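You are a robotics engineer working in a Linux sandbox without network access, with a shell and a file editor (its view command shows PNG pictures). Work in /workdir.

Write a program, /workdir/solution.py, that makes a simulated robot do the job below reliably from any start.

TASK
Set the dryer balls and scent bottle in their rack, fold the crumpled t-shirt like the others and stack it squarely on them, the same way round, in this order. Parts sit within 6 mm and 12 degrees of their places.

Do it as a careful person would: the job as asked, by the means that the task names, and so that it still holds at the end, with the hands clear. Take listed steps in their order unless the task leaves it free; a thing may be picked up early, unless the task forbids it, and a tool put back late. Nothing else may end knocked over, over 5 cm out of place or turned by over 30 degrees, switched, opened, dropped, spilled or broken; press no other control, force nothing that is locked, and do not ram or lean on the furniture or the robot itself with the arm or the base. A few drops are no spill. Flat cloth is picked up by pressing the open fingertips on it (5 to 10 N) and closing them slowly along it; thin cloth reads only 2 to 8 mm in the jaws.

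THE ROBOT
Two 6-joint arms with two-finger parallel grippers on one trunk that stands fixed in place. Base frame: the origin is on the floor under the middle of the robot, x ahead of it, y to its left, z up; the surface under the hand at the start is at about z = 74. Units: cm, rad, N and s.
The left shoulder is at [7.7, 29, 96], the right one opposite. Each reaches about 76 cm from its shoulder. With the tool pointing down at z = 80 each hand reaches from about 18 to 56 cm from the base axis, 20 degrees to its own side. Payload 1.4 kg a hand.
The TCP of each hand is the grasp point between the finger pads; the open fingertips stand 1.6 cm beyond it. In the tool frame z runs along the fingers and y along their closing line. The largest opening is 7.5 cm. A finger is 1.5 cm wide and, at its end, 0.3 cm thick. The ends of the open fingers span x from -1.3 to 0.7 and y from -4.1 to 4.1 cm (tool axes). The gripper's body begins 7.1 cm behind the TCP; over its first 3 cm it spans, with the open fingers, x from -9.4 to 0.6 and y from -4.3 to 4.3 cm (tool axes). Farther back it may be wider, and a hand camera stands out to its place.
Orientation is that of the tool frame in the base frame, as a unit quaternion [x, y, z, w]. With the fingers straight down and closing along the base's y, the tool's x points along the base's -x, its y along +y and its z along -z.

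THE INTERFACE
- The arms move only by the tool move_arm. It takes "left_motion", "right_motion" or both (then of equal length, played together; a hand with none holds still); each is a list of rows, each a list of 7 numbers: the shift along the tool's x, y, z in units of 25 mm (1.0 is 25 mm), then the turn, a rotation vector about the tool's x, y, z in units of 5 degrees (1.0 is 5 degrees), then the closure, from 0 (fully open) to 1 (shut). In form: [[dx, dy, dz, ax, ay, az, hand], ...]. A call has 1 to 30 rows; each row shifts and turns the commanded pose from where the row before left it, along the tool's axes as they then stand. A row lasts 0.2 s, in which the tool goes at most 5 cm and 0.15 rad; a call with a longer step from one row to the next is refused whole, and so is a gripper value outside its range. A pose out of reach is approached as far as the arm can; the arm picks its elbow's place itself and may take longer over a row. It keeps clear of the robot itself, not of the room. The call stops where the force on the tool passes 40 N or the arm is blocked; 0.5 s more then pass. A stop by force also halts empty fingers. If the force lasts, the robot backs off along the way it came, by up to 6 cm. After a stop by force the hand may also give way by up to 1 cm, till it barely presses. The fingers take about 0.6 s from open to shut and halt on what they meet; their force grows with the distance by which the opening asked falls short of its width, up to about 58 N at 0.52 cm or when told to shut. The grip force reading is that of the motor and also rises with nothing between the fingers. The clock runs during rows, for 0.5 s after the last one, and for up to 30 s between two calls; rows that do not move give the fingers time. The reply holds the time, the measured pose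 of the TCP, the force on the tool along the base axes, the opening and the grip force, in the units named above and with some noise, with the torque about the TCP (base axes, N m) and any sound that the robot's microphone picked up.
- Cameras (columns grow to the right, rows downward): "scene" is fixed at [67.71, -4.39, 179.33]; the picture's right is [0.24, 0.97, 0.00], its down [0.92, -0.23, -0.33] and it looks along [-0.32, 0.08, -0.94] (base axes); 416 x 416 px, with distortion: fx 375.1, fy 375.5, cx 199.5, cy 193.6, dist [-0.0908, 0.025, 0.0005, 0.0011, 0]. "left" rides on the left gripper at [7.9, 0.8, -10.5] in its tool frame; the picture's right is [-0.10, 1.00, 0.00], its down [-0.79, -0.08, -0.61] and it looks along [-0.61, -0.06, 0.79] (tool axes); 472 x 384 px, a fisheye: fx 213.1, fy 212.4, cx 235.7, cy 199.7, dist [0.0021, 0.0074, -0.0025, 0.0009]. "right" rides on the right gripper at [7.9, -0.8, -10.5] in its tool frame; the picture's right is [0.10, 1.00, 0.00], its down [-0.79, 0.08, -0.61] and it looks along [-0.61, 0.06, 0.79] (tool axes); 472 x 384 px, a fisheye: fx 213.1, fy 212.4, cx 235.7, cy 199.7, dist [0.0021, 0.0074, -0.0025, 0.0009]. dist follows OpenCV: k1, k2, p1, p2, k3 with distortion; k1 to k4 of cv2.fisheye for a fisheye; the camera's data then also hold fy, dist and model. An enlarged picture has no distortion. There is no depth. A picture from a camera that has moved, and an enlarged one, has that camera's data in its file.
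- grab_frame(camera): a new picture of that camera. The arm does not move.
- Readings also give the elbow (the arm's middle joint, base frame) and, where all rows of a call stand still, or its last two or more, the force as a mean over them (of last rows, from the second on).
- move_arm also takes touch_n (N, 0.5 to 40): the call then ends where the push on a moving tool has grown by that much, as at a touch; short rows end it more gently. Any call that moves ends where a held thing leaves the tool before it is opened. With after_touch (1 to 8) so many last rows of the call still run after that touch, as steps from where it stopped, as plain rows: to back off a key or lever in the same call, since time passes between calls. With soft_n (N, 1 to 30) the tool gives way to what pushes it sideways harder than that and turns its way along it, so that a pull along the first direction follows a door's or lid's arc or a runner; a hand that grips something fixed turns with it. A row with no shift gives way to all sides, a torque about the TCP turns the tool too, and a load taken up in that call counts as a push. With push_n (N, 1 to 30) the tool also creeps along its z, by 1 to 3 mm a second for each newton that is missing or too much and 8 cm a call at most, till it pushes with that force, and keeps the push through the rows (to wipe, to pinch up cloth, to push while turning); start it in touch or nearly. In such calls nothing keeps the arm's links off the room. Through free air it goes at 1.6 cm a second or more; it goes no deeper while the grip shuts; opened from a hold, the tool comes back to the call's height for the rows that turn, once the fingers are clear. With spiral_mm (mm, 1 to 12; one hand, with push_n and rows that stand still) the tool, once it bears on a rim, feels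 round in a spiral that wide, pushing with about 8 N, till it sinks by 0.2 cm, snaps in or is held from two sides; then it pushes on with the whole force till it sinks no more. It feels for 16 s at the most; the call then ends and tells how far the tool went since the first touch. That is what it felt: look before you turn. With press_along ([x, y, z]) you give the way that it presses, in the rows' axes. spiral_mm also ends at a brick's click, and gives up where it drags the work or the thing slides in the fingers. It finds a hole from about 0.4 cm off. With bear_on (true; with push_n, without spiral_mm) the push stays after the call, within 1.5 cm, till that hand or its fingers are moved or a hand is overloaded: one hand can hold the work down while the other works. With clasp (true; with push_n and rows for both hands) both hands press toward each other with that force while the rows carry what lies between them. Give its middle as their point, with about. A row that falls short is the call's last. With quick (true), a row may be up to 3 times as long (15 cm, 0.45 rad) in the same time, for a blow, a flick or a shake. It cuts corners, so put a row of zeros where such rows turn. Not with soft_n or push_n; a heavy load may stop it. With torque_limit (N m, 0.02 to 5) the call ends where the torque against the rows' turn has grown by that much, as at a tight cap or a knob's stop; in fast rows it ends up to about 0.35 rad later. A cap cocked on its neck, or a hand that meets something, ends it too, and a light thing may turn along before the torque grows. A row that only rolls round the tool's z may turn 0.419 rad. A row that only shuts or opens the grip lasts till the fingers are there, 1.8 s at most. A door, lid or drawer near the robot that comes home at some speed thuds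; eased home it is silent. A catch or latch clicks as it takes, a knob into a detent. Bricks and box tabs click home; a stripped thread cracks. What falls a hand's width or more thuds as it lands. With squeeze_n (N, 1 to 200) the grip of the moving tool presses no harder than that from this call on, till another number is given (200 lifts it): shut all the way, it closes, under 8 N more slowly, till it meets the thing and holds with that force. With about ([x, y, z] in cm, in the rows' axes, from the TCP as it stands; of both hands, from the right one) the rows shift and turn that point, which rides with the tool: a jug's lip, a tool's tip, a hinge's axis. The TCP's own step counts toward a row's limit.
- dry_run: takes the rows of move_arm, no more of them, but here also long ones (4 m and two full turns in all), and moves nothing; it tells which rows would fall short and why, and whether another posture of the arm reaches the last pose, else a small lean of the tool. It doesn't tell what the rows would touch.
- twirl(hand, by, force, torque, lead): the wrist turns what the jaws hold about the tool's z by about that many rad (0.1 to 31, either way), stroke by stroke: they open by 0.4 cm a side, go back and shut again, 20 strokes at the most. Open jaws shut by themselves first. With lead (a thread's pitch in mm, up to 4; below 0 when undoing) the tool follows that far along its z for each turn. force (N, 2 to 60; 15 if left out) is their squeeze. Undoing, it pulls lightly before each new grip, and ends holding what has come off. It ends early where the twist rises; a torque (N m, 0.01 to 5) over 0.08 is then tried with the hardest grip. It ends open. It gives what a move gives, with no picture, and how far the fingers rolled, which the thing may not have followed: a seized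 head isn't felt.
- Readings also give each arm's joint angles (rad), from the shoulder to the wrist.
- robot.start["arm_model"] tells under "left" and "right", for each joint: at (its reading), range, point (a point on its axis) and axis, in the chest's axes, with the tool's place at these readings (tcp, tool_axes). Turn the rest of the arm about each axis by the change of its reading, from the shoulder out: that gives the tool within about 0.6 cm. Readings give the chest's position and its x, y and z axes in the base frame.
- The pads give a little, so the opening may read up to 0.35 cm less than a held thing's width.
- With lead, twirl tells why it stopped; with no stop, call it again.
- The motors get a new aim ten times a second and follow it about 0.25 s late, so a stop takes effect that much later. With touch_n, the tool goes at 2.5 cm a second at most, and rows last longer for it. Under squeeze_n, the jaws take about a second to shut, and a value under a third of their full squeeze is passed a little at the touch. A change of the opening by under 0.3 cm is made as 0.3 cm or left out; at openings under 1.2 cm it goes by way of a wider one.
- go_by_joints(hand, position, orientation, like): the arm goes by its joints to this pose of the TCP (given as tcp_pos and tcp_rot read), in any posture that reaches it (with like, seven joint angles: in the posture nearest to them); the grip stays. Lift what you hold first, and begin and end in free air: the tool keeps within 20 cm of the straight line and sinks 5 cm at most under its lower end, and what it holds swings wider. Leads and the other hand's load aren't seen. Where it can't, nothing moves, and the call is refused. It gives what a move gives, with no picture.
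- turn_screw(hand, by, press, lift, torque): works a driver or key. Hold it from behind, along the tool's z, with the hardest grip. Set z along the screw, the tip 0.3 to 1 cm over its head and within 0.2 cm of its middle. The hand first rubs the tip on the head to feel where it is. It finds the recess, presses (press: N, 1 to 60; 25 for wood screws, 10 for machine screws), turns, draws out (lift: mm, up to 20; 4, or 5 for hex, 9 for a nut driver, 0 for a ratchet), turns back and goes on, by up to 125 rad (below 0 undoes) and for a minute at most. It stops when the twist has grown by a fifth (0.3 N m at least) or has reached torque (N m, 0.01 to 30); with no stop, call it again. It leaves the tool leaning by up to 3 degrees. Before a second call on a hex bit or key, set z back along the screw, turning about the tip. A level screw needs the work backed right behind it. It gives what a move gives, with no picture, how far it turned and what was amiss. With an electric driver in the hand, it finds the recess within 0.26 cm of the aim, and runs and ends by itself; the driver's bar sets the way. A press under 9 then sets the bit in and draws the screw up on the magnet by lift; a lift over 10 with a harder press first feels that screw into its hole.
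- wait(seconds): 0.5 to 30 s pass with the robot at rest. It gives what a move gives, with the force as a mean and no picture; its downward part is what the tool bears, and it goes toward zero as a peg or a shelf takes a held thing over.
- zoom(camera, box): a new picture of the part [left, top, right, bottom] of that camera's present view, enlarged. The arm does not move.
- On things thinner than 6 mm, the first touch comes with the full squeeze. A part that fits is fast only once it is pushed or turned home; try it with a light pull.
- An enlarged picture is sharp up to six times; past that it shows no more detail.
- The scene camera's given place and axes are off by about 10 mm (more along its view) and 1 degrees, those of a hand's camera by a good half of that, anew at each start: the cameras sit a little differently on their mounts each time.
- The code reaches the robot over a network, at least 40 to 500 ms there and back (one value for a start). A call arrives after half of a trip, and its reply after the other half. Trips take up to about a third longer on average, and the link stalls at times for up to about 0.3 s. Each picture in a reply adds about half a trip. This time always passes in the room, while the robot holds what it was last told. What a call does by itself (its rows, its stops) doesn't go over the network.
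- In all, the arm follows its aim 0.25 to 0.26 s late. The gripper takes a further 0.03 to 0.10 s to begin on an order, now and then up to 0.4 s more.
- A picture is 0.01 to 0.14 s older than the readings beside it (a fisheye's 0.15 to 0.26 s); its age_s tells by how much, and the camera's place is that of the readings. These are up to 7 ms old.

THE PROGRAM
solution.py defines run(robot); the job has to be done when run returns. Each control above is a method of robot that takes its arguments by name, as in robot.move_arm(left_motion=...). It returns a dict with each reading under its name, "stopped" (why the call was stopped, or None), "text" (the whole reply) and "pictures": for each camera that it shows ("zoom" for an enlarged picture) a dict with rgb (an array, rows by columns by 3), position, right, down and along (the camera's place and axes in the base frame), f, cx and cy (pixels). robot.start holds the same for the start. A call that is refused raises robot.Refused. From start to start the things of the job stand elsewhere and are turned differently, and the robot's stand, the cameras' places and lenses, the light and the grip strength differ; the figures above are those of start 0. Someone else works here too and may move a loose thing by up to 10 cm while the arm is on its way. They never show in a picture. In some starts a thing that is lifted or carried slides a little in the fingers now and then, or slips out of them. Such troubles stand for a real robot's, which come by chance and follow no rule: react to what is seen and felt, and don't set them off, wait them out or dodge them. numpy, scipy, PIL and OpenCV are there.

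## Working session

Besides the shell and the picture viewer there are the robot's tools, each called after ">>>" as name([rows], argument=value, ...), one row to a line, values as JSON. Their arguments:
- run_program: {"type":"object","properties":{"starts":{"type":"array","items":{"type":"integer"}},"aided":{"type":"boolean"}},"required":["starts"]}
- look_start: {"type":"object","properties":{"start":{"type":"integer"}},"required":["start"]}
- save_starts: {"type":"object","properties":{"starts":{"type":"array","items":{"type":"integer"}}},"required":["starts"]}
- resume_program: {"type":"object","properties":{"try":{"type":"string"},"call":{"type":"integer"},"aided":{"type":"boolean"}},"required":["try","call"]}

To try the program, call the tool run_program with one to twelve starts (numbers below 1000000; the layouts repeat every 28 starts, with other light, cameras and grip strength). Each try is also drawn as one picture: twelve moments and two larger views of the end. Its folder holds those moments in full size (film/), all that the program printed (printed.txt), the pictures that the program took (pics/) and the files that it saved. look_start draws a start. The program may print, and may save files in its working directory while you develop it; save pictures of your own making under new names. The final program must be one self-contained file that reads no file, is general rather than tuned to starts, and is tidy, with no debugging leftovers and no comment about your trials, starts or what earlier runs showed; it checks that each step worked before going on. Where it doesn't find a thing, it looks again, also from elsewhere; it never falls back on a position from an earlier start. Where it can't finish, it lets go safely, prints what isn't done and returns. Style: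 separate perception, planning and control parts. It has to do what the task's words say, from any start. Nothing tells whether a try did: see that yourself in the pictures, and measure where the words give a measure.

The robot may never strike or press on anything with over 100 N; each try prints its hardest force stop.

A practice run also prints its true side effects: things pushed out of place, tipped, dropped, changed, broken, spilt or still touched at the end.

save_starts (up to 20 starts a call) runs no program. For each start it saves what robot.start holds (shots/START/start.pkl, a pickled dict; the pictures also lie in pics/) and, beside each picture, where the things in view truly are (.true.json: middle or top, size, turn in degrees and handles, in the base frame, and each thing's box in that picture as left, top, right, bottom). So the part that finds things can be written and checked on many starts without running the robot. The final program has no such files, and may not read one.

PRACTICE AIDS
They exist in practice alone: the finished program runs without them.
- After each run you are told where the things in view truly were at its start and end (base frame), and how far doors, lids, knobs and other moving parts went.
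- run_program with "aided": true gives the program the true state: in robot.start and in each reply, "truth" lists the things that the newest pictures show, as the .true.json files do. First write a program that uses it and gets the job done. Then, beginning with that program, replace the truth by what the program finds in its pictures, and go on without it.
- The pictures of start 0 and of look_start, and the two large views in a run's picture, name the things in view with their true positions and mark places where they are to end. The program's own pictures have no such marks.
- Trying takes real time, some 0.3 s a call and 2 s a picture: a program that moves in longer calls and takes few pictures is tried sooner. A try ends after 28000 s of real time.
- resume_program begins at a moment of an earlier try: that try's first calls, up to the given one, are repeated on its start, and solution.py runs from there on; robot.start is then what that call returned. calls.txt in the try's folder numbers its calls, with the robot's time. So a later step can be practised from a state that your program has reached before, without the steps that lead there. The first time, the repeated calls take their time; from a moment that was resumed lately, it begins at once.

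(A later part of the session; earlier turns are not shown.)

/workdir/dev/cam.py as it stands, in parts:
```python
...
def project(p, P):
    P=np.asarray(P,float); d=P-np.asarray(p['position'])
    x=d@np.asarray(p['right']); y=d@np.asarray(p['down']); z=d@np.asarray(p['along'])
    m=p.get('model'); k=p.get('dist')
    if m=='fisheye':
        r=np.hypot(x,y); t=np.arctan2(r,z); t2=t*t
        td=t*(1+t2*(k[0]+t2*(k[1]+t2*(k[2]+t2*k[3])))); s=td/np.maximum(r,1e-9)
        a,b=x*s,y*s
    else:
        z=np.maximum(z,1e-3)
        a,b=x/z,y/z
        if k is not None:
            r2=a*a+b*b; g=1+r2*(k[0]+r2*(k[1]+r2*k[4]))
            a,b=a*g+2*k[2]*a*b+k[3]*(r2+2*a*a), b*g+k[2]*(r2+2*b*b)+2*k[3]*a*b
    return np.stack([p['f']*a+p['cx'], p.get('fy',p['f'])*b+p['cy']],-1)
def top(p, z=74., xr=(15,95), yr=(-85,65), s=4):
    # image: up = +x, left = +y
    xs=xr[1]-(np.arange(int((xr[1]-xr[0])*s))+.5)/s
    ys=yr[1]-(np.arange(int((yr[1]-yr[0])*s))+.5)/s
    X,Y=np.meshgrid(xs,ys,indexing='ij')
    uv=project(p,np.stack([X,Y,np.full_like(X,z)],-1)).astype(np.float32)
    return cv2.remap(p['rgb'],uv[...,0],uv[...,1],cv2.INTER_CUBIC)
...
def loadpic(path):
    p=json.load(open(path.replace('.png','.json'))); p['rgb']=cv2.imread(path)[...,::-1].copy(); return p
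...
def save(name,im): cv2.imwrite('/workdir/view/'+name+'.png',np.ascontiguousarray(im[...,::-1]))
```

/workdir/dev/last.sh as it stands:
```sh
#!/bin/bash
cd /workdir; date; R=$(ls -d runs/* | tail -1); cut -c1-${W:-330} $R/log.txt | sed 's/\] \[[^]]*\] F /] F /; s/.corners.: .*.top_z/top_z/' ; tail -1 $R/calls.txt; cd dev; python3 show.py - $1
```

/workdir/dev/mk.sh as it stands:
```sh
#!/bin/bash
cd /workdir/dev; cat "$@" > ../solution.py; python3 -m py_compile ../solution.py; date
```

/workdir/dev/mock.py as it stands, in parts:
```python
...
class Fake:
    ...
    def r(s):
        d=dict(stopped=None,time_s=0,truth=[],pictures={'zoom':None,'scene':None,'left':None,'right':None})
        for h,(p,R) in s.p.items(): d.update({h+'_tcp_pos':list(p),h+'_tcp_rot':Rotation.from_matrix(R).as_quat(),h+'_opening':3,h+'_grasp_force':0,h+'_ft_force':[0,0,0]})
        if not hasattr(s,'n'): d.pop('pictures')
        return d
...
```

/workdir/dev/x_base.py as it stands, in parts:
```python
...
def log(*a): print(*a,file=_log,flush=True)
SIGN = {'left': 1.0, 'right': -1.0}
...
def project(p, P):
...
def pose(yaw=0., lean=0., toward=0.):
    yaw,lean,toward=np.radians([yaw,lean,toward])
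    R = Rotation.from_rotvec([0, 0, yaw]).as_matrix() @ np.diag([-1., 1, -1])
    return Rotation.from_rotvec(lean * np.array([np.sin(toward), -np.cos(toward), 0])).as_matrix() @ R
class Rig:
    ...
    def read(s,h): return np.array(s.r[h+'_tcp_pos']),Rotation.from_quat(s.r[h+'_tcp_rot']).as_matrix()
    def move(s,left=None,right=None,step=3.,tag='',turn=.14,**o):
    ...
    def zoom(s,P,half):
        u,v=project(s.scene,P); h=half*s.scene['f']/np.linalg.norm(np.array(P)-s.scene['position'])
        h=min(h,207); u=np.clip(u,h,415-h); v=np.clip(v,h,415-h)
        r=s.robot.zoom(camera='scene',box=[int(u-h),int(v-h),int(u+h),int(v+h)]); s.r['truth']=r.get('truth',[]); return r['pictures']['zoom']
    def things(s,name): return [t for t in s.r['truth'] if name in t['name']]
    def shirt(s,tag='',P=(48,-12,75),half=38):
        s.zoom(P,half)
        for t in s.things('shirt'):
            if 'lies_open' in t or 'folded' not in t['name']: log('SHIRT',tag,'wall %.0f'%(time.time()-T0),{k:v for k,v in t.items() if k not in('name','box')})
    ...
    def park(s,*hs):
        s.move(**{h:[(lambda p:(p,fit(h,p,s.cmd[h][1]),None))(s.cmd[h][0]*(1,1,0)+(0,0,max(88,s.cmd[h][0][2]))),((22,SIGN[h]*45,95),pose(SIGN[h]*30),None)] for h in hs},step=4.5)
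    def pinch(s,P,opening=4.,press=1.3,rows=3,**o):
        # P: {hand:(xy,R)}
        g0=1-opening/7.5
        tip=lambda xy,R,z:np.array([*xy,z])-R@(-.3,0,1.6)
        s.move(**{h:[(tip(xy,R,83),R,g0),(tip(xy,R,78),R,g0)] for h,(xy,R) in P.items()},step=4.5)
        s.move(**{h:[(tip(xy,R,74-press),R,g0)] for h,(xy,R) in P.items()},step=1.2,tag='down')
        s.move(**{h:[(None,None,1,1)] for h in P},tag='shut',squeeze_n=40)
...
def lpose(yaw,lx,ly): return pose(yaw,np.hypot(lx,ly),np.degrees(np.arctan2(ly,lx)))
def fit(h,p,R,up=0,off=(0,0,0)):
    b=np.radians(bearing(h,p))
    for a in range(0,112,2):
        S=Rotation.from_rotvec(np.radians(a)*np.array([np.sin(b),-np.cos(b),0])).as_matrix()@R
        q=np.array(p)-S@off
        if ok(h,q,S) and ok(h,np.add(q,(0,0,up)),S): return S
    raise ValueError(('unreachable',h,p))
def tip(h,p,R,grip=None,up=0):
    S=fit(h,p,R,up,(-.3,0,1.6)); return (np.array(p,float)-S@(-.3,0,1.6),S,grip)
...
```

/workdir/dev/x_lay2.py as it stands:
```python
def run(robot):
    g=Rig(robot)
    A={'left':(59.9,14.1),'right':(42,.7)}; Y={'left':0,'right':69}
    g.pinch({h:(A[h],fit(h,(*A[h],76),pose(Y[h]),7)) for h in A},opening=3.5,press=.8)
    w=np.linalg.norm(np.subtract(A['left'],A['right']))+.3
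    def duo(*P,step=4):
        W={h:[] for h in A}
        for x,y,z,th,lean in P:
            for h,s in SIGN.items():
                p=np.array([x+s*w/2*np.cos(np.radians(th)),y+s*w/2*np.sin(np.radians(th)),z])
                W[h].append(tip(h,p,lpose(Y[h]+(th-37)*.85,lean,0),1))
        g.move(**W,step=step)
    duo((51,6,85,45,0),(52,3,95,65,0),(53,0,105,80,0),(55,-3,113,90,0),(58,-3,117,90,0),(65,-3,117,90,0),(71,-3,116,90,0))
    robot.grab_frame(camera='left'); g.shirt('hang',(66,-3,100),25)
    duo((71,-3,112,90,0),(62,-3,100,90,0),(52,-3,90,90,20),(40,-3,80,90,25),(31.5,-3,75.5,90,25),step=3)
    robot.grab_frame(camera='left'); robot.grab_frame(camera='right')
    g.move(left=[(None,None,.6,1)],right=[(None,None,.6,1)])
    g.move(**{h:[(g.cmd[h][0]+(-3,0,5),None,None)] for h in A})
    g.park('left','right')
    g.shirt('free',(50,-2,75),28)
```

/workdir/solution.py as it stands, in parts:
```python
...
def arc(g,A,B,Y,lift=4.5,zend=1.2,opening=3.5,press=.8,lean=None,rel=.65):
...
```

```bash
/workdir/dev/last.sh
```

```text
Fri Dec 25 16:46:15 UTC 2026
 t 214.4 left at [65.63 13.15 79.87] err [0.28 0.06 0.75] F [-0.1, 0.3, 1.4] open 3.32 0.0 
 t 214.4 right at [ 66.05 -16.49  80.93] err [ 0.67 -0.45  1.77] F [-1.8, -1.1, 1.7] open 3.62 0.1 
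down t 216.1 left at [66.22 12.88 76.56] err [ 0.87 -0.21  2.24] F [-2.3, 1.7, 4.9] open 3.32 0.0 
down t 216.1 right at [ 66.32 -16.39  76.54] err [ 0.94 -0.35  2.18] F [1.6, 0.0, 3.1] open 3.62 0.2 
shut t 218.7 left at [66.51 12.62 76.6 ] err [ 1.16 -0.47  2.28] F [-7.9, 1.9, 4.6] open 0.22 37.0 
shut t 218.7 right at [ 66.67 -16.07  76.59] err [ 1.29 -0.03  2.23] F [-11.0, -1.7, 2.6] open 0.22 37.4 
fold t 221.6 left at [65.45  3.93 77.4 ] err [0.12 0.09 0.56] F [1.3, 0.0, -0.3] open 0.2 36.2 
fold t 221.6 right at [65.99 -7.28 78.39] err [ 0.65 -0.49  1.51] F [-9.2, -3.9, 2.6] open 0.22 37.2 
 t 222.8 left at [65.43  3.92 77.37] err [0.1  0.08 0.53] F [-5.7, 3.3, 1.7] open 2.6 0.0 
 t 222.8 right at [65.86 -7.29 77.85] err [ 0.52 -0.5   0.97] F [-1.4, -0.9, 0.9] open 2.62 0.0 
 t 224.1 left at [63.74  4.67 82.66] err [ 0.18  0.06 -0.48] F [5.0, -2.5, 1.3] open 2.6 0.1 
 t 224.1 right at [64.41 -7.82 82.96] err [ 0.79 -0.36 -0.28] F [5.3, 0.7, -1.4] open 2.62 0.0 
 t 227.8 left at [22.36 44.81 94.91] err [ 0.36 -0.19 -0.09] F [2.7, 0.7, 0.1] open 2.6 0.1 
 t 227.8 right at [ 22.19 -44.75  95.41] err [0.19 0.25 0.41] F [-1.8, 1.7, -1.7] open 2.62 0.0 
SHIRT hem wall 96 {'centre': [49.1, -1.8, 74.6], top_z': 76.9, 'own_corners': [[69.7, 4.0, 74.6], [70.3, -7.0, 76.1], [40.9, -19.2, 74.1], [41.0, 20.5, 74.5]], 'lies_open': 0.8, 'neck': [29.0, -2.2, 74.0]}
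 t 230.8 left at [38.36 17.7  80.15] err [0.16 0.2  0.55] F [-1.9, 1.9, 2.4] open 3.5 0.0 
down t 232.3 left at [38.31 17.53 75.74] err [0.11 0.03 0.94] F [-1.2, 2.0, 7.9] open 3.49 0.1 
shut t 234.8 left at [38.25 17.31 75.76] err [ 0.05 -0.19  0.96] F [-1.3, 1.8, 6.7] open 0.19 36.3 
fold t 238.8 left at [37.92 -0.73 77.8 ] err [-0.28  0.27  0.4 ] F [-5.6, 5.4, 0.5] open 0.19 36.2 
 t 239.9 left at [37.93 -0.78 77.81] err [-0.27  0.22  0.41] F [-2.3, 3.1, 1.2] open 2.59 0.0 
 t 241.2 left at [37.91 -0.6  83.51] err [-0.29  0.4  -0.89] F [-3.9, 2.7, -1.3] open 2.59 0.0 
 t 244.4 left at [22.2  45.02 95.15] err [0.2  0.02 0.15] F [-3.5, -3.1, -2.0] open 2.59 0.1 
SHIRT l wall 134 {'centre': [49.1, -3.1, 74.7], top_z': 77.5, 'own_corners': [[69.7, 4.1, 74.6], [70.3, -7.1, 76.1], [40.9, -19.2, 74.1], [40.3, 1.8, 76.9]], 'lies_open': 0.71, 'neck': [29.2, -2.0, 74.1]}
 t 247.4 right at [ 40.04 -19.95  80.66] err [0.84 0.05 1.06] F [1.1, 0.1, 2.6] open 3.5 0.1 
down t 248.9 right at [ 39.89 -19.93  75.94] err [0.69 0.07 1.14] F [0.0, -0.3, 2.1] open 3.5 0.0 
shut t 251.5 right at [ 39.8  -19.77  75.92] err [0.6  0.23 1.12] F [2.2, 1.0, 3.6] open 0.35 37.4 
fold t 255.4 right at [39.59 -2.47 79.12] err [ 0.39 -0.07  0.92] F [-7.4, -5.4, 1.1] open 0.35 37.1 
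 t 256.6 right at [39.77 -2.36 79.1 ] err [0.57 0.04 0.9 ] F [-1.4, -1.4, 0.8] open 2.65 0.0 
 t 257.9 right at [39.37 -2.47 84.6 ] err [ 0.17 -0.07 -0.6 ] F [-0.7, -1.0, -1.7] open 2.65 0.0 
 t 261.0 right at [ 21.83 -45.15  95.2 ] err [-0.17 -0.15  0.2 ] F [-3.8, 3.8, -2.1] open 2.65 0.0 
SHIRT r wall 186 {'centre': [49.1, -0.9, 74.8], top_z': 78.1, 'own_corners': [[69.7, 4.0, 74.6], [68.9, -5.1, 75.1], [40.6, -3.4, 76.1], [40.3, 1.7, 76.8]], 'lies_open': 0.56, 'neck': [29.2, -2.2, 74.1]}
127 261.2 s zoom
/workdir/runs/028_start14 5
```

View /workdir/view/a.png

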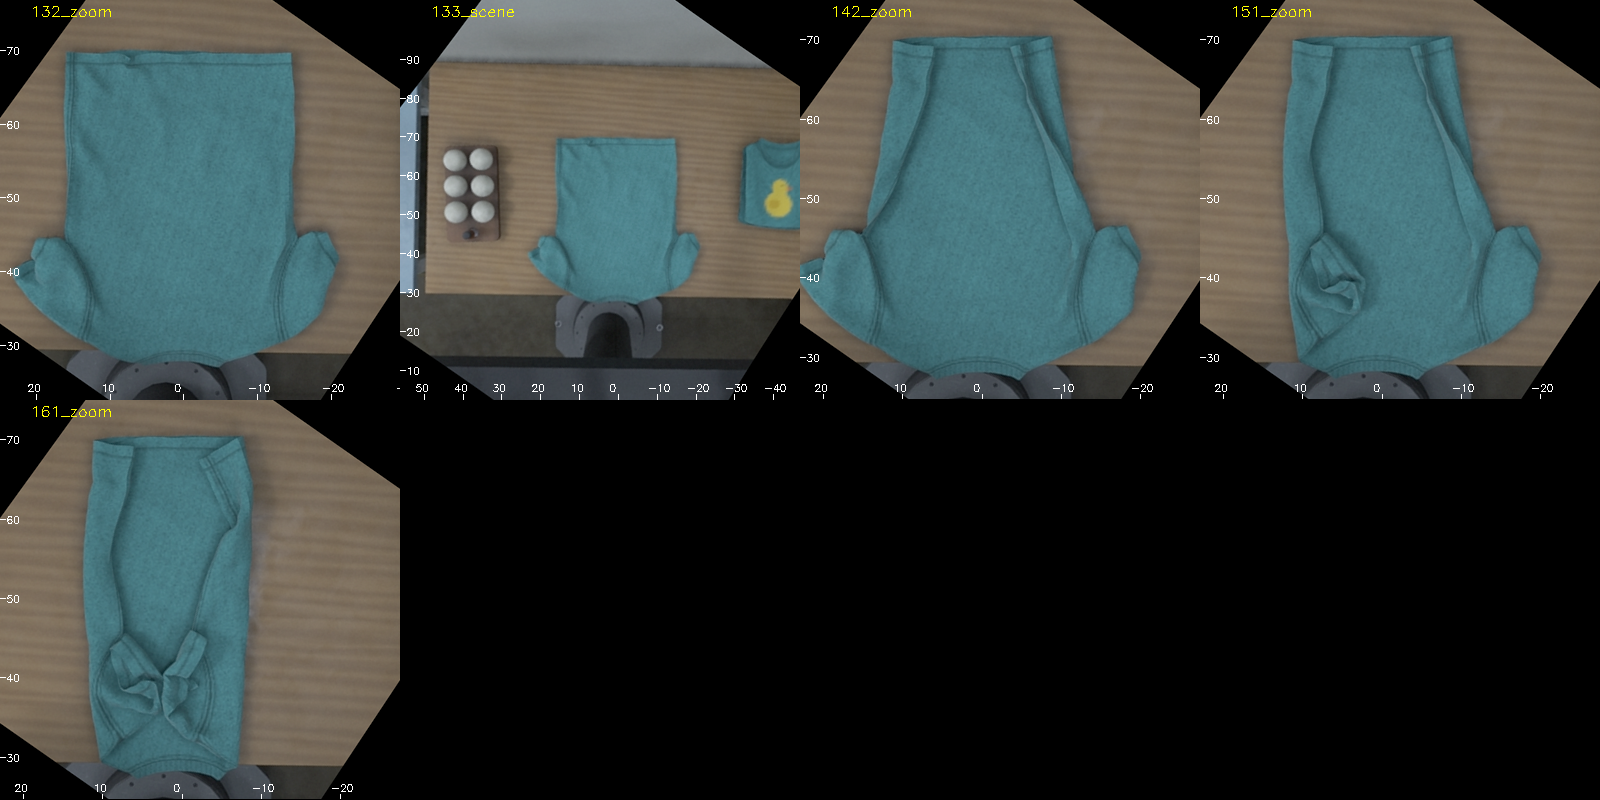

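```bash
cd /workdir/dev; cat > v.py <<'EOF'
import sys,glob
from cam import *
# usage: v.py run pic x0 x1 y0 y1 [z] [dx dy]
f=glob.glob('/workdir/runs/%s*/pics/%s_*.png'%(sys.argv[1],sys.argv[2]))[0]
a=list(map(float,sys.argv[3:])); p=loadpic(f)
if len(a)>5: p['position']=list(np.array(p['position'])+(a[5],a[6],0))
s=900/max(a[1]-a[0],a[3]-a[2]); im=top(p,a[4] if len(a)>4 else 74.5,a[0:2],a[2:4],s); im=(255*(im/255.)**.8).astype(np.uint8)
for x in range(-100,100,2):
    v=int((a[1]-x)*s); u=int((a[3]-x)*s); H=im.shape[0]
    cv2.line(im,(0,v),(8,v),(255,255,255)); cv2.putText(im,str(x),(9,v+4),0,.4,(255,255,255))
    cv2.line(im,(u,H-8),(u,H),(255,255,255)); cv2.putText(im,str(x),(u-9,H-11),0,.4,(255,255,255))
save('b',im)
EOF
python3 v.py 028 161 24 52 -15 13 74.5 .7 -2
```

```text
(no output)
```

View /workdir/view/b.png

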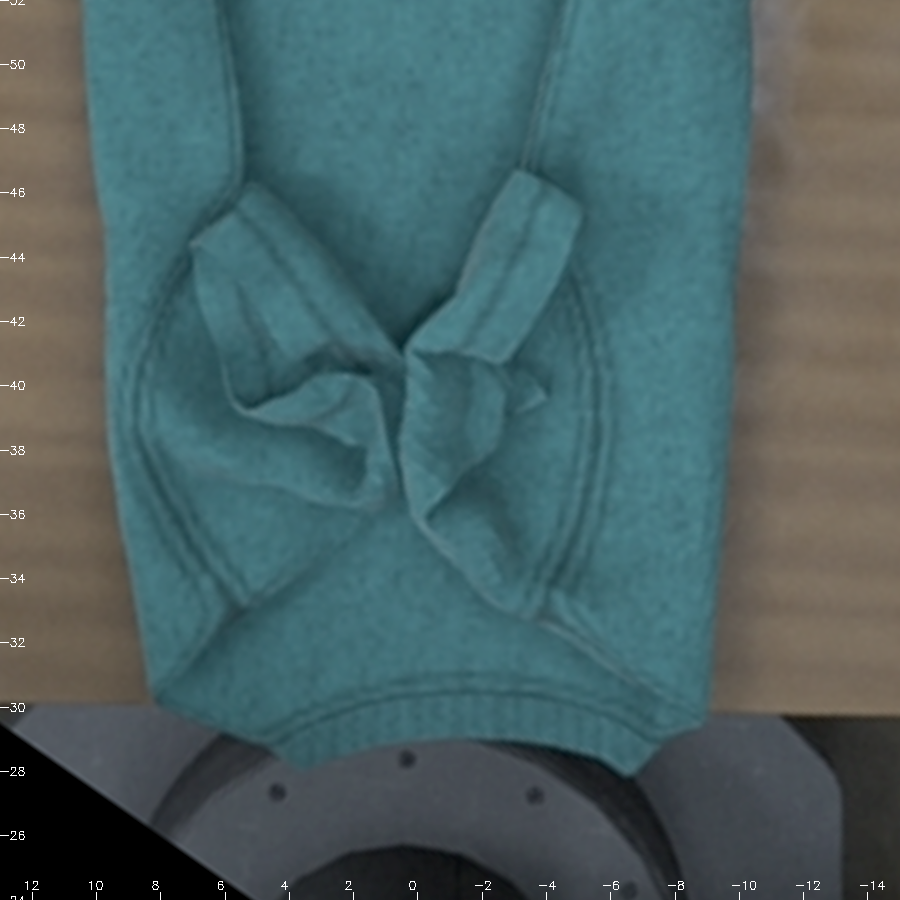

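```bash
cd /workdir/dev; sed -n '1,/^def run/p' x1.py | head -n -1 > x_arc.py; cat > x1.py <<'EOF'
def run(robot):
    g=Rig(robot)
    A={'left':(31.3,7.3),'right':(31.3,-8.2)}; Y={'left':0,'right':0}; ap=10
    P=lambda h,l=0:lpose(Y[h],l,-SIGN[h]*ap)
    g.pinch({h:(A[h],P(h)) for h in A},opening=3.,press=.6)
    def duo(*Q,step=3):
        g.move(**{h:[tip(h,(x,A[h][1]+dy,z),P(h,l),1) for x,z,l,dy in Q] for h in A},step=step)
    duo((31,79,0,0),(30,86,0,0),(29.5,93,0,0))
    robot.grab_frame(camera='left')
    g.shirt('up',(48,-2,75),22)
    t=[t for t in g.things('shirt') if 'lies_open' in t][0]; H=np.mean(t['own_corners'][:2],0); 
    xe=H[0]+.5; xf=xe-19.5; dy=H[1]+.45
    duo((xf,93,0,dy*.3),*[(xf+19*np.sin(a),75.5+17.5*np.cos(a),0,dy) for a in np.radians([30,55,75])],(xe,76,0,dy))
    robot.grab_frame(camera='left'); robot.grab_frame(camera='right')
    g.move(**{h:[(None,None,.7,1)] for h in A})
    g.move(**{h:[(g.cmd[h][0]+(1,0,5),fit(h,g.cmd[h][0]+(1,0,5),g.cmd[h][1]),None)] for h in A})
    g.park('left','right'); g.shirt('half',(47,-2,75),16)
EOF
./mk.sh x_base.py x1.py; sed -i "s/truth=\[\]/truth=[dict(name='shirt',lies_open=1,own_corners=[[57,4,74],[57,-5,74]])]/" mock.py; python3 mock.py
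```

```text
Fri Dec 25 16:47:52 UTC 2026
mock ok
```

>>> resume_program(try="028_start14", call=127, aided=true)

```text
start 14: the program ran to its end; ended at 287 s after 14 calls; force stops 0; side effects: none; picture: runs/029_start14/film.png
truly, at the start (base frame, cm): wooden ball rack middle [55.9, 34.9, 74.9], turned 93.0 degrees; wool dryer ball middle [47.6, 3.8, 76.6], turned -4.0 degrees; wool dryer ball middle [67.3, 3.4, 76.6], turned -174.0 degrees; wool dryer ball middle [53.1, 21.6, 76.6], turned 3.0 degrees; wool dryer ball middle [41.5, 19.9, 76.6], turned 33.0 degrees; wool dryer ball middle [43.2, -5.8, 76.6], turned 35.0 degrees; wool dryer ball middle [35.1, -21.6, 76.6], turned -111.0 degrees; scent bottle middle [42.5, -15.3, 77.2], turned 22.0 degrees; teal t-shirt middle [57.2, -14.0, 76.2], its own corners (two of the hem, then the upper outer ends) [[52.1, -16.4, 74.3], [57.6, -13.4, 74.2], [60.4, -20.2, 74.1], [52.8, -2.5, 74.1]], the middle of its top edge [61.7, -10.5, 74.2], 22% lying open
truly, at the end (base frame, cm): wooden ball rack middle [55.9, 34.9, 74.9], turned 93.0 degrees; wool dryer ball middle [57.7, 38.3, 77.5], turned 80.0 degrees; wool dryer ball middle [51.5, 31.4, 77.5], turned -178.0 degrees; wool dryer ball middle [64.5, 32.0, 77.6], turned -44.0 degrees; wool dryer ball middle [64.1, 38.6, 77.5], turned 93.0 degrees; wool dryer ball middle [57.9, 31.6, 77.5], turned 28.0 degrees; wool dryer ball middle [51.2, 38.1, 77.5], turned 0.0 degrees; scent bottle middle [45.8, 34.3, 77.7], turned 94.0 degrees; teal t-shirt middle [53.6, -1.1, 75.5], its own corners (two of the hem, then the upper outer ends) [[57.9, 4.0, 74.5], [57.5, -6.4, 74.9], [58.4, -3.1, 74.5], [58.3, -0.3, 75.4]], the middle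 of its top edge [55.3, -2.3, 76.9], 27% lying open; folded teal t-shirt middle [59.9, -42.9, 77.1], turned -93.0 degrees; folded teal t-shirt middle [59.8, -42.9, 75.0], turned -96.0 degrees; wooden tray middle [50.0, 73.0, 75.1], turned -90.0 degrees
```

```bash
/workdir/dev/last.sh
```

```text
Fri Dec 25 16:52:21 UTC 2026
 t 264.6 left at [31.23  7.28 80.5 ] err [ 0.23 -0.3   0.92] F [0.0, 0.2, 1.6] open 2.89 0.0 
 t 264.6 right at [31.8  -7.94 80.38] err [0.8  0.54 0.8 ] F [-2.0, -1.8, 1.9] open 2.95 0.1 
down t 266.1 left at [31.38  7.26 76.06] err [ 0.38 -0.32  1.08] F [-0.2, 0.7, 7.8] open 2.89 0.1 
down t 266.1 right at [31.57 -7.94 75.98] err [0.57 0.54 1.  ] F [0.7, -0.7, 4.3] open 2.95 0.2 
shut t 268.6 left at [31.37  6.75 76.16] err [ 0.37 -0.83  1.18] F [-2.1, 0.5, 4.4] open 0.29 37.3 
shut t 268.6 right at [31.54 -7.57 76.05] err [0.54 0.91 1.07] F [0.2, -0.1, 3.4] open 0.36 36.4 
 t 271.1 left at [29.26  7.15 94.37] err [ 0.06 -0.43 -0.21] F [-0.6, -0.1, -1.9] open 0.29 36.8 
 t 271.1 right at [29.44 -8.1  94.09] err [ 0.24  0.38 -0.49] F [-2.3, -1.7, -4.0] open 0.35 37.0 
SHIRT up wall 191 {'centre': [40.7, -0.9, 81.7], top_z': 94.1, 'own_corners': [[57.9, 3.8, 74.6], [57.4, -6.1, 75.6], [36.2, -4.0, 86.5], [36.9, 0.2, 86.3]], 'lies_open': 0.43, 'neck': [27.5, -1.8, 92.3]}
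 t 275.7 left at [57.79  6.52 79.03] err [ 0.32 -0.53  1.62] F [3.7, -2.3, 0.9] open 0.29 36.9 
 t 275.7 right at [57.33 -8.67 78.34] err [-0.18  0.65  0.9 ] F [-1.0, 0.6, -0.3] open 0.35 36.7 
 t 282.0 left at [57.54  6.63 78.3 ] err [ 0.07 -0.42  0.89] F [1.1, -1.2, 0.1] open 2.28 0.1 
 t 282.0 right at [57.48 -8.65 78.47] err [-0.03  0.67  1.03] F [-5.8, -0.1, 1.3] open 2.26 0.0 
 t 283.1 left at [57.79  6.98 80.86] err [-0.68 -0.07 -1.55] F [3.2, -1.8, -2.8] open 2.29 0.1 
 t 283.1 right at [58.18 -8.81 81.17] err [-0.33  0.51 -1.27] F [6.5, 2.1, -1.1] open 2.26 0.0 
 t 286.7 left at [22.12 44.84 94.72] err [ 0.12 -0.16 -0.28] F [-1.0, -1.3, -2.5] open 2.29 0.1 
 t 286.7 right at [ 22.42 -44.9   94.84] err [ 0.42  0.1  -0.16] F [2.7, -1.1, 1.6] open 2.26 0.1 
SHIRT half wall 241 {'centre': [53.6, -1.1, 75.5], top_z': 79.2, 'own_corners': [[57.9, 4.0, 74.5], [57.5, -6.4, 74.9], [58.4, -3.1, 74.5], [58.3, -0.3, 75.4]], 'lies_open': 0.27, 'neck': [55.3, -2.3, 76.9]}
141 286.9 s zoom
/workdir/runs/029_start14 7
```

View /workdir/view/a.png

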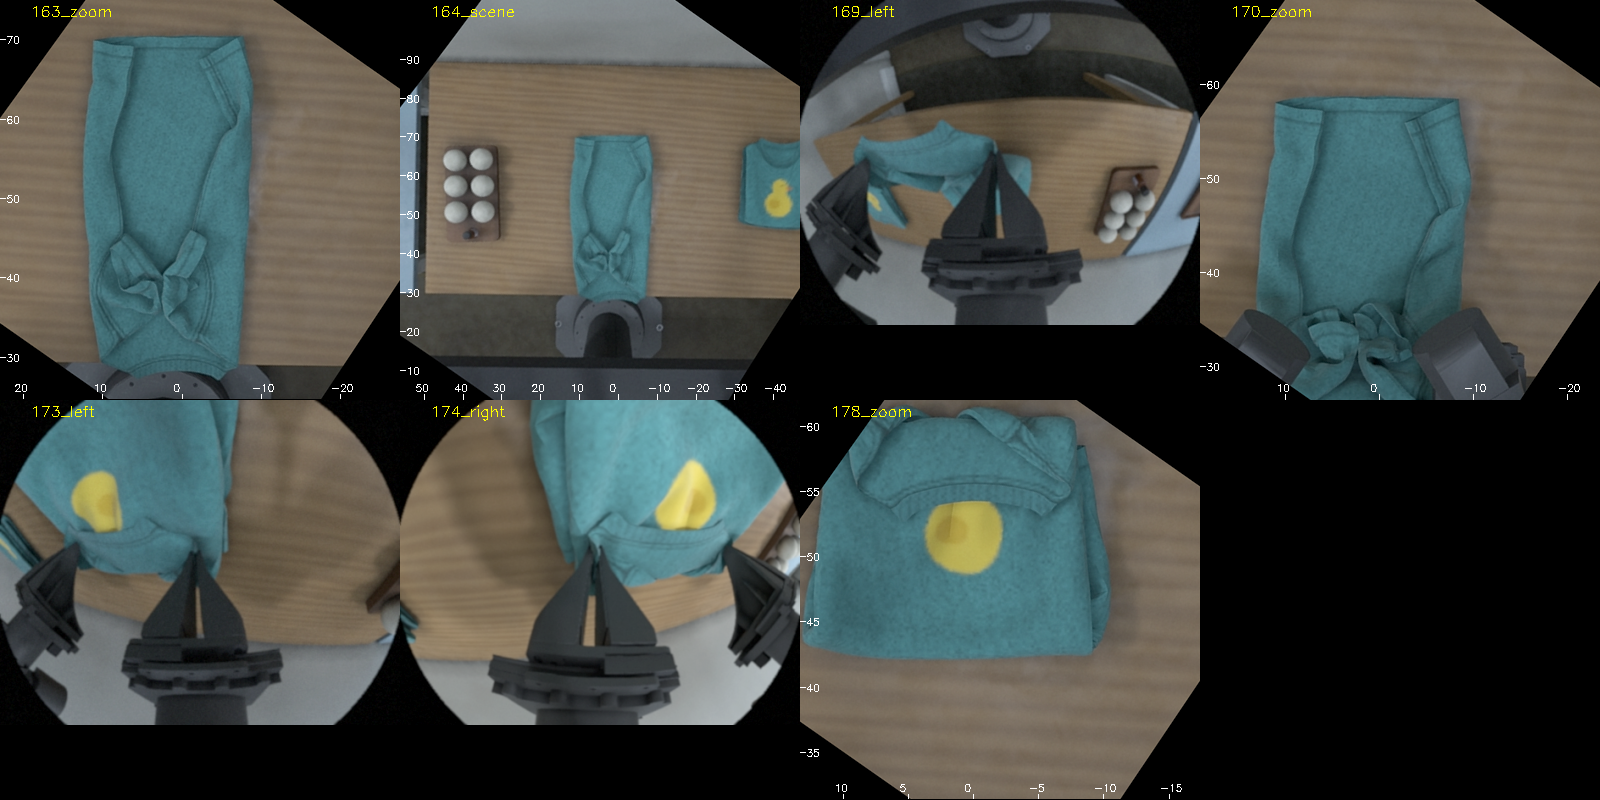

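```bash
cd /workdir/dev; cat > x1.py <<'EOF'
def run(robot):
    g=Rig(robot)
    A={'left':(30.1,7.3),'right':(29.9,-8.0)}; ap=24
    def P(h,yaw,l=ap):   # mirrored yaw; lean about the closing line, fingers inward
        s=SIGN[h]; y=s*yaw; t=y if s*np.sin(np.radians(y))<0 else y+180
        return pose(y,l,t)
    Y0,Y1,Y2=50,70,88
    g.pinch({h:(A[h],P(h,Y0)) for h in A},opening=3.5,press=.5)
    robot.grab_frame(camera='left')
    def duo(*Q,step=3):
        g.move(**{h:[tip(h,(x,A[h][1]+dy,z),P(h,y),1) for x,z,y,dy in Q] for h in A},step=step)
    duo((30,79,Y0,0),(29.5,86,Y1,0),(29,93,Y1,0))
    robot.grab_frame(camera='left')
    g.shirt('up',(48,-2,75),22)
    t=[t for t in g.things('shirt') if 'lies_open' in t][0]; H=np.mean(t['own_corners'][:2],0); 
    xe=H[0]+1; xf=xe-20.5; dy=H[1]+.45
    duo((xf,93,Y2,dy*.3),*[(xf+20*np.sin(a),75.5+18*np.cos(a),Y2,dy) for a in np.radians([30,55,75])],(xe,76,Y2,dy))
    robot.grab_frame(camera='left'); robot.grab_frame(camera='right')
    g.move(**{h:[(None,None,.7,1)] for h in A})
    g.move(**{h:[(g.cmd[h][0]+(2,SIGN[h]*2,5),fit(h,g.cmd[h][0]+(2,SIGN[h]*2,5),g.cmd[h][1]),None)] for h in A})
    g.park('left','right'); g.shirt('half',(49,-2,75),16)
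EOF
./mk.sh x_base.py x1.py; python3 mock.py
```

```text
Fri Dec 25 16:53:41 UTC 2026
mock ok
```

>>> resume_program(try="028_start14", call=127, aided=true)

```text
start 14: the program ran to its end; ended at 283 s after 15 calls; force stops 0; side effects: none; picture: runs/030_start14/film.png
truly, at the start (base frame, cm): wooden ball rack middle [55.9, 34.9, 74.9], turned 93.0 degrees; wool dryer ball middle [47.6, 3.8, 76.6], turned -4.0 degrees; wool dryer ball middle [67.3, 3.4, 76.6], turned -174.0 degrees; wool dryer ball middle [53.1, 21.6, 76.6], turned 3.0 degrees; wool dryer ball middle [41.5, 19.9, 76.6], turned 33.0 degrees; wool dryer ball middle [43.2, -5.8, 76.6], turned 35.0 degrees; wool dryer ball middle [35.1, -21.6, 76.6], turned -111.0 degrees; scent bottle middle [42.5, -15.3, 77.2], turned 22.0 degrees; teal t-shirt middle [57.2, -14.0, 76.2], its own corners (two of the hem, then the upper outer ends) [[52.1, -16.4, 74.3], [57.6, -13.4, 74.2], [60.4, -20.2, 74.1], [52.8, -2.5, 74.1]], the middle of its top edge [61.7, -10.5, 74.2], 22% lying open
truly, at the end (base frame, cm): wooden ball rack middle [55.9, 34.9, 74.9], turned 93.0 degrees; wool dryer ball middle [57.7, 38.3, 77.5], turned 80.0 degrees; wool dryer ball middle [51.5, 31.4, 77.5], turned -178.0 degrees; wool dryer ball middle [64.5, 32.0, 77.6], turned -44.0 degrees; wool dryer ball middle [64.1, 38.6, 77.5], turned 93.0 degrees; wool dryer ball middle [57.9, 31.6, 77.5], turned 28.0 degrees; wool dryer ball middle [51.2, 38.1, 77.5], turned 0.0 degrees; scent bottle middle [45.8, 34.3, 77.7], turned 94.0 degrees; teal t-shirt middle [48.9, -7.1, 75.6], its own corners (two of the hem, then the upper outer ends) [[58.7, 1.6, 74.5], [59.4, -7.7, 74.8], [50.9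, -10.8, 74.5], [39.2, -4.6, 75.7]], the middle of its top edge [54.2, -8.8, 79.1], 31% lying open; folded teal t-shirt middle [59.9, -42.9, 77.1], turned -93.0 degrees; folded teal t-shirt middle [59.8, -42.9, 75.0], turned -96.0 degrees; wooden tray middle [50.0, 73.0, 75.1], turned -90.0 degrees
```

```bash
/workdir/dev/last.sh
```

```text
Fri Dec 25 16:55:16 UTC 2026
 t 264.5 left at [30.63  7.39 80.4 ] err [ 0.29 -0.2   0.82] F [1.6, -0.8, 0.6] open 3.49 0.0 
 t 264.5 right at [30.87 -7.81 80.32] err [0.73 0.48 0.74] F [-1.9, -1.8, 2.1] open 3.55 0.1 
down t 266.0 left at [30.68  7.15 76.39] err [ 0.34 -0.44  1.31] F [-2.1, 1.6, 6.5] open 3.48 0.0 
down t 266.0 right at [30.68 -7.72 76.11] err [0.54 0.57 1.03] F [0.0, -1.4, 4.3] open 3.55 0.2 
shut t 268.6 left at [30.89  6.9  76.39] err [ 0.55 -0.69  1.31] F [-1.2, -0.2, 3.7] open 0.0 25.0 
shut t 268.6 right at [30.82 -7.45 76.12] err [0.68 0.84 1.04] F [0.6, 0.4, 1.8] open 0.31 36.7 
 t 271.3 left at [28.96  7.81 94.25] err [-0.17  0.16 -0.33] F [-0.3, 0.4, -2.3] open 0.0 24.5 
 t 271.3 right at [29.14 -8.41 93.89] err [ 0.01 -0.06 -0.69] F [-0.2, -0.1, -2.3] open 0.31 36.6 
SHIRT up wall 32 {'centre': [40.1, -5.5, 78.3], top_z': 93.7, 'own_corners': [[58.7, 1.4, 74.6], [59.3, -7.5, 75.1], [34.5, -6.8, 83.2], [32.5, -2.7, 79.3]], 'lies_open': 0.43, 'neck': [25.0, -7.3, 87.7]}
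 t 276.1 left at [59.68  4.95 78.11] err [-0.13 -0.22  0.56] F [-3.7, 0.5, 0.8] open 0.0 24.9 
 t 276.1 right at [ 59.96 -10.5   78.65] err [0.1  0.53 1.09] F [-0.2, 0.7, -0.2] open 0.31 36.4 
 t 277.9 left at [59.65  4.97 77.68] err [-0.16 -0.2   0.13] F [-6.3, 0.1, 0.3] open 2.2 0.1 
 t 277.9 right at [ 60.01 -10.49  78.68] err [0.15 0.54 1.12] F [-0.4, 0.0, 0.3] open 2.21 0.1 
 t 279.0 left at [61.22  7.06 81.1 ] err [-0.59 -0.11 -1.45] F [-8.5, 1.3, -1.3] open 2.2 0.0 
 t 279.0 right at [ 61.57 -12.41  81.39] err [-0.29  0.62 -1.17] F [5.7, 1.5, -1.6] open 2.21 0.1 
 t 282.7 left at [22.32 44.89 94.95] err [ 0.32 -0.11 -0.05] F [2.9, 2.3, 0.9] open 2.2 0.1 
 t 282.7 right at [ 22.43 -44.93  94.7 ] err [ 0.43  0.07 -0.3 ] F [3.5, -1.3, 0.4] open 2.21 0.1 
SHIRT half wall 68 {'centre': [48.9, -7.1, 75.6], top_z': 80.3, 'own_corners': [[58.7, 1.6, 74.5], [59.4, -7.7, 74.8], [50.9, -10.8, 74.5], [39.2, -4.6, 75.7]], 'lies_open': 0.31, 'neck': [54.2, -8.8, 79.1]}
142 282.9 s zoom
/workdir/runs/030_start14 8
```

View /workdir/view/a.png

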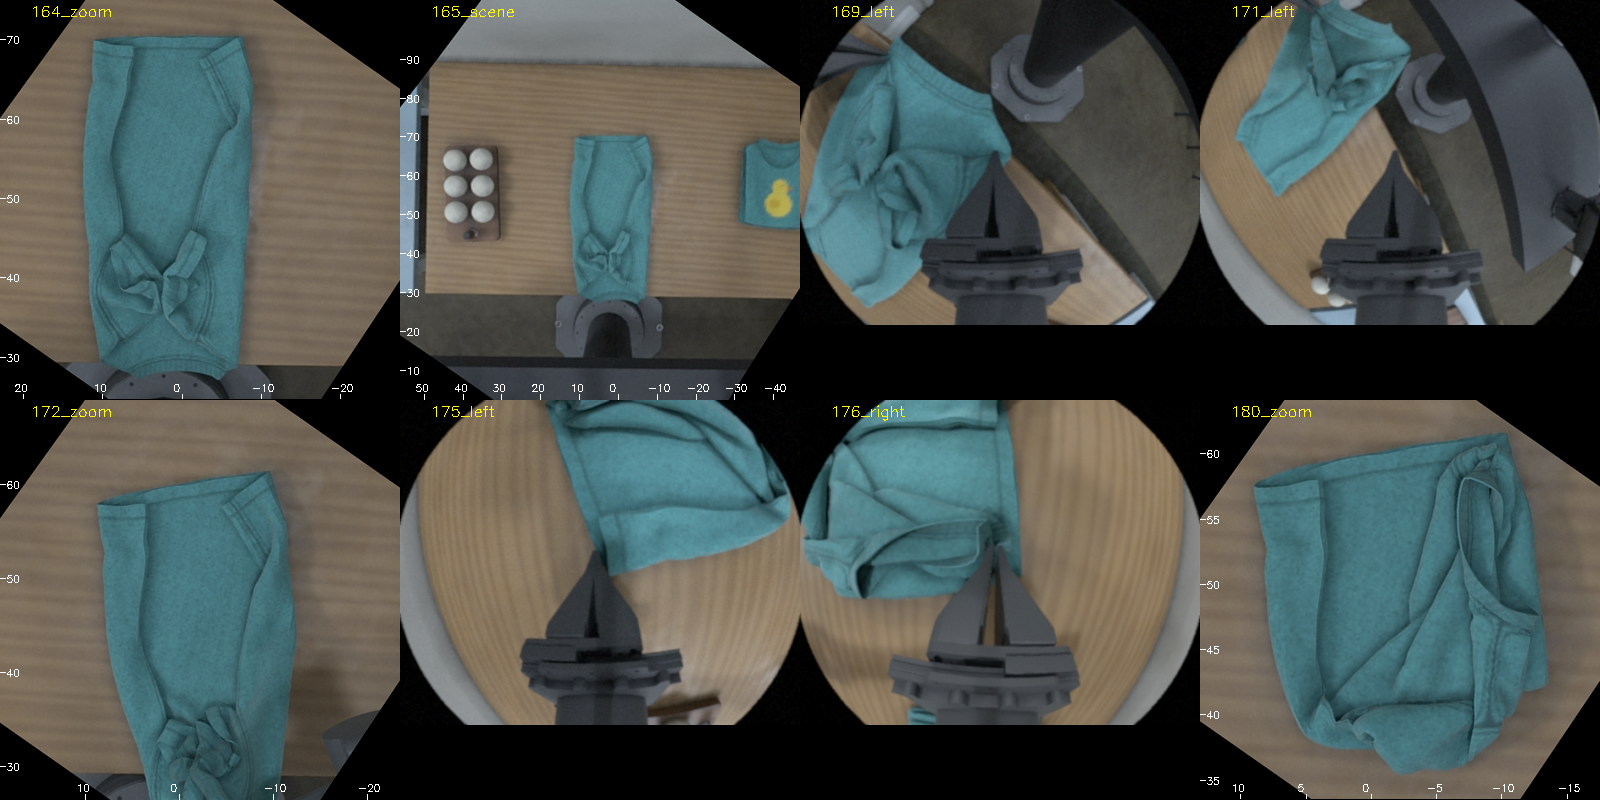

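```bash
cd /workdir/dev; cp x1.py x_half2.py; cat >> x_base.py <<'EOF'
def teal_points(g,P,half,off=(.7,-2.)):
    p=g.zoom(P,half); p=dict(p); p['position']=np.array(p['position'])+(*off,0)
    X,Y=np.meshgrid(np.arange(P[0]-half,P[0]+half,.2),np.arange(P[1]-half,P[1]+half,.2),indexing='ij')
    uv=project(p,np.stack([X,Y,np.full_like(X,74.4)],-1)).astype(np.float32)
    im=cv2.remap(p['rgb'],uv[...,0],uv[...,1],cv2.INTER_LINEAR).astype(float)
    m=cv2.morphologyEx((im[...,1]>1.25*im[...,0]+5).astype(np.uint8),cv2.MORPH_OPEN,np.ones((3,3)))
    n,L,S,C=cv2.connectedComponentsWithStats(m); m=L==1+np.argmax(S[1:,4])
    return np.stack([X[m],Y[m]],-1)
EOF
python3 - <<'EOF'
s=open('x_lay2.py').read().replace("(40,-3,80,90,25),(31.5,-3,75.5,90,25)","(43,-3,80,90,25),(34.5,-3,75.5,90,25)").replace("(52,-3,90,90,20)","(54,-3,90,90,20)").replace("(62,-3,100,90,0)","(63,-3,100,90,0)")
s=s.replace("    robot.grab_frame(camera='left'); g.shirt('hang',(66,-3,100),25)\n","").replace("    robot.grab_frame(camera='left'); robot.grab_frame(camera='right')\n","").replace("    g.shirt('free',(50,-2,75),28)\n","")
s+='''    Q=teal_points(g,(52,-2,75),27); band=Q[abs(Q[:,0]-66)<1]; yl,yr=band[:,1].max(),band[:,1].min(); yc=(yl+yr)/2; log('body',yl,yr)
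    arc(g,{'left':(66,yl-1),'right':(66,yr+1)},{'left':(66,yc+4.6),'right':(66,yc-4.6)},{'left':-10,'right':10})
    g.park('left','right'); Q=teal_points(g,(52,-2,75),27); band=Q[abs(Q[:,0]-52)<1]; yc=(band[:,1].max()+band[:,1].min())/2
    for h,s in SIGN.items():
        T=Q[s*Q[:,1]>(s*Q[:,1]).max()-1].mean(0); a=T-(0,s*.6); b=(a[0],2*(yc+s*9.3)-a[1]+s*.8); log('sleeve',a,b)
        arc(g,{h:a},{h:b},{h:0},lift=7,zend=1.5); g.park(h)
    g.shirt('strip',(52,-2,75),27)
'''
open('x1.py','w').write(s)
EOF
./mk.sh x_base.py x_arc.py x1.py; python3 mock.py 2>&1 | tail -3
```

```text
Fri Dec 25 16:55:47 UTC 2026
    p=g.zoom(P,half); p=dict(p); p['position']=np.array(p['position'])+(*off,0)
                        ~~~~^^^
TypeError: 'NoneType' object is not iterable
```

>>> resume_program(try="025_start14", call=88, aided=true)

```text
start 14: the program ran to its end; ended at 263 s after 33 calls; force stops 0; side effects: none; picture: runs/031_start14/film.png
truly, at the start (base frame, cm): wooden ball rack middle [55.9, 34.9, 74.9], turned 93.0 degrees; wool dryer ball middle [47.6, 3.8, 76.6], turned -4.0 degrees; wool dryer ball middle [67.3, 3.4, 76.6], turned -174.0 degrees; wool dryer ball middle [53.1, 21.6, 76.6], turned 3.0 degrees; wool dryer ball middle [41.5, 19.9, 76.6], turned 33.0 degrees; wool dryer ball middle [43.2, -5.8, 76.6], turned 35.0 degrees; wool dryer ball middle [35.1, -21.6, 76.6], turned -111.0 degrees; scent bottle middle [42.5, -15.3, 77.2], turned 22.0 degrees; teal t-shirt middle [57.2, -14.0, 76.2], its own corners (two of the hem, then the upper outer ends) [[52.1, -16.4, 74.3], [57.6, -13.4, 74.2], [60.4, -20.2, 74.1], [52.8, -2.5, 74.1]], the middle of its top edge [61.7, -10.5, 74.2], 22% lying open
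truly, at the end (base frame, cm): wooden ball rack middle [55.9, 34.9, 74.9], turned 93.0 degrees; wool dryer ball middle [57.7, 38.3, 77.5], turned 80.0 degrees; wool dryer ball middle [51.5, 31.4, 77.5], turned -178.0 degrees; wool dryer ball middle [64.5, 32.0, 77.6], turned -44.0 degrees; wool dryer ball middle [64.1, 38.6, 77.5], turned 93.0 degrees; wool dryer ball middle [57.9, 31.6, 77.5], turned 28.0 degrees; wool dryer ball middle [51.2, 38.1, 77.5], turned 0.0 degrees; scent bottle middle [45.8, 34.3, 77.7], turned 94.0 degrees; teal t-shirt middle [52.2, -3.0, 74.8], its own corners (two of the hem, then the upper outer ends) [[72.2, 3.4, 74.7], [70.7, -13.5, 75.5], [45.1, -8.8, 76.9], [45.3, -6.7, 74.8]], the middle of its top edge [32.4, -3.0, 74.2], 56% lying open; folded teal t-shirt middle [59.9, -42.9, 77.1], turned -93.0 degrees; folded teal t-shirt middle [59.8, -42.9, 75.0], turned -96.0 degrees
```

```bash
/workdir/dev/last.sh | grep -v '^ t'
```

```text
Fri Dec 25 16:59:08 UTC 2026
down t 188.9 left at [58.82 13.73 76.31] err [-0.23 -0.53  1.73] F [-0.4, 1.1, 6.0] open 3.34 0.0 
down t 188.9 right at [41.59  0.77 76.13] err [-0.3   0.35  1.33] F [0.5, 1.6, 5.4] open 3.59 0.0 
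shut t 191.6 left at [59.01 13.39 76.35] err [-0.04 -0.87  1.77] F [-2.4, 0.5, 3.5] open 0.23 36.7 
shut t 191.6 right at [41.86  0.69 76.11] err [-0.03  0.27  1.31] F [1.4, 0.3, 3.3] open 0.22 37.6 
body 13.799999999999848 -16.800000000000043
down t 214.5 left at [65.03 12.4  76.65] err [ 0.14 -0.68  2.29] F [0.0, 0.8, 1.6] open 3.32 0.0 
down t 214.5 right at [ 65.13 -16.05  76.44] err [ 0.21 -0.01  2.04] F [-5.3, -0.6, 4.1] open 3.62 0.3 
shut t 217.0 left at [65.34 12.15 76.63] err [ 0.45 -0.93  2.27] F [-4.1, 0.6, 3.5] open 0.24 37.7 
shut t 217.0 right at [ 65.69 -15.71  76.56] err [0.77 0.33 2.16] F [4.4, 2.0, 4.8] open 0.25 37.1 
fold t 220.1 left at [64.31  3.31 77.25] err [-0.52 -0.23  0.41] F [-2.9, 0.9, 1.4] open 0.24 37.2 
fold t 220.1 right at [64.63 -6.73 77.83] err [-0.25 -0.25  0.91] F [0.4, -1.0, 2.3] open 0.24 37.1 
sleeve [45.15 18.18] (np.float64(45.154999999999916), np.float64(-6.385000000000006))
down t 231.1 left at [44.56 17.66 75.86] err [-0.29 -0.52  1.06] F [0.0, 0.5, 2.0] open 3.54 0.0 
shut t 233.2 left at [44.47 17.62 75.8 ] err [-0.38 -0.56  1.  ] F [-2.5, 1.6, 2.9] open 0.22 38.9 
fold t 237.8 left at [43.99 -6.45 78.49] err [-0.66 -0.25  0.85] F [1.2, -0.3, -0.3] open 0.22 38.8 
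sleeve [ 43.48 -19.94] (np.float64(43.476433121019056), np.float64(-7.061146496815467))
down t 248.0 right at [ 43.23 -19.87  75.73] err [0.05 0.07 0.93] F [0.0, -0.7, 5.7] open 3.54 0.2 
shut t 249.9 right at [ 43.22 -19.69  75.74] err [0.04 0.25 0.94] F [-2.9, -1.5, 4.1] open 0.37 37.5 
fold t 252.9 right at [42.56 -7.21 77.96] err [-0.62 -0.15  0.26] F [-1.8, -1.8, 0.7] open 0.37 37.0 
SHIRT strip wall 176 {'centre': [52.2, -3.0, 74.8], top_z': 77.5, 'own_corners': [[72.2, 3.4, 74.7], [70.7, -13.5, 75.5], [45.1, -8.8, 76.9], [45.3, -6.7, 74.8]], 'lies_open': 0.56, 'neck': [32.4, -3.0, 74.2]}
121 263.0 s zoom
/workdir/runs/031_start14 5
```

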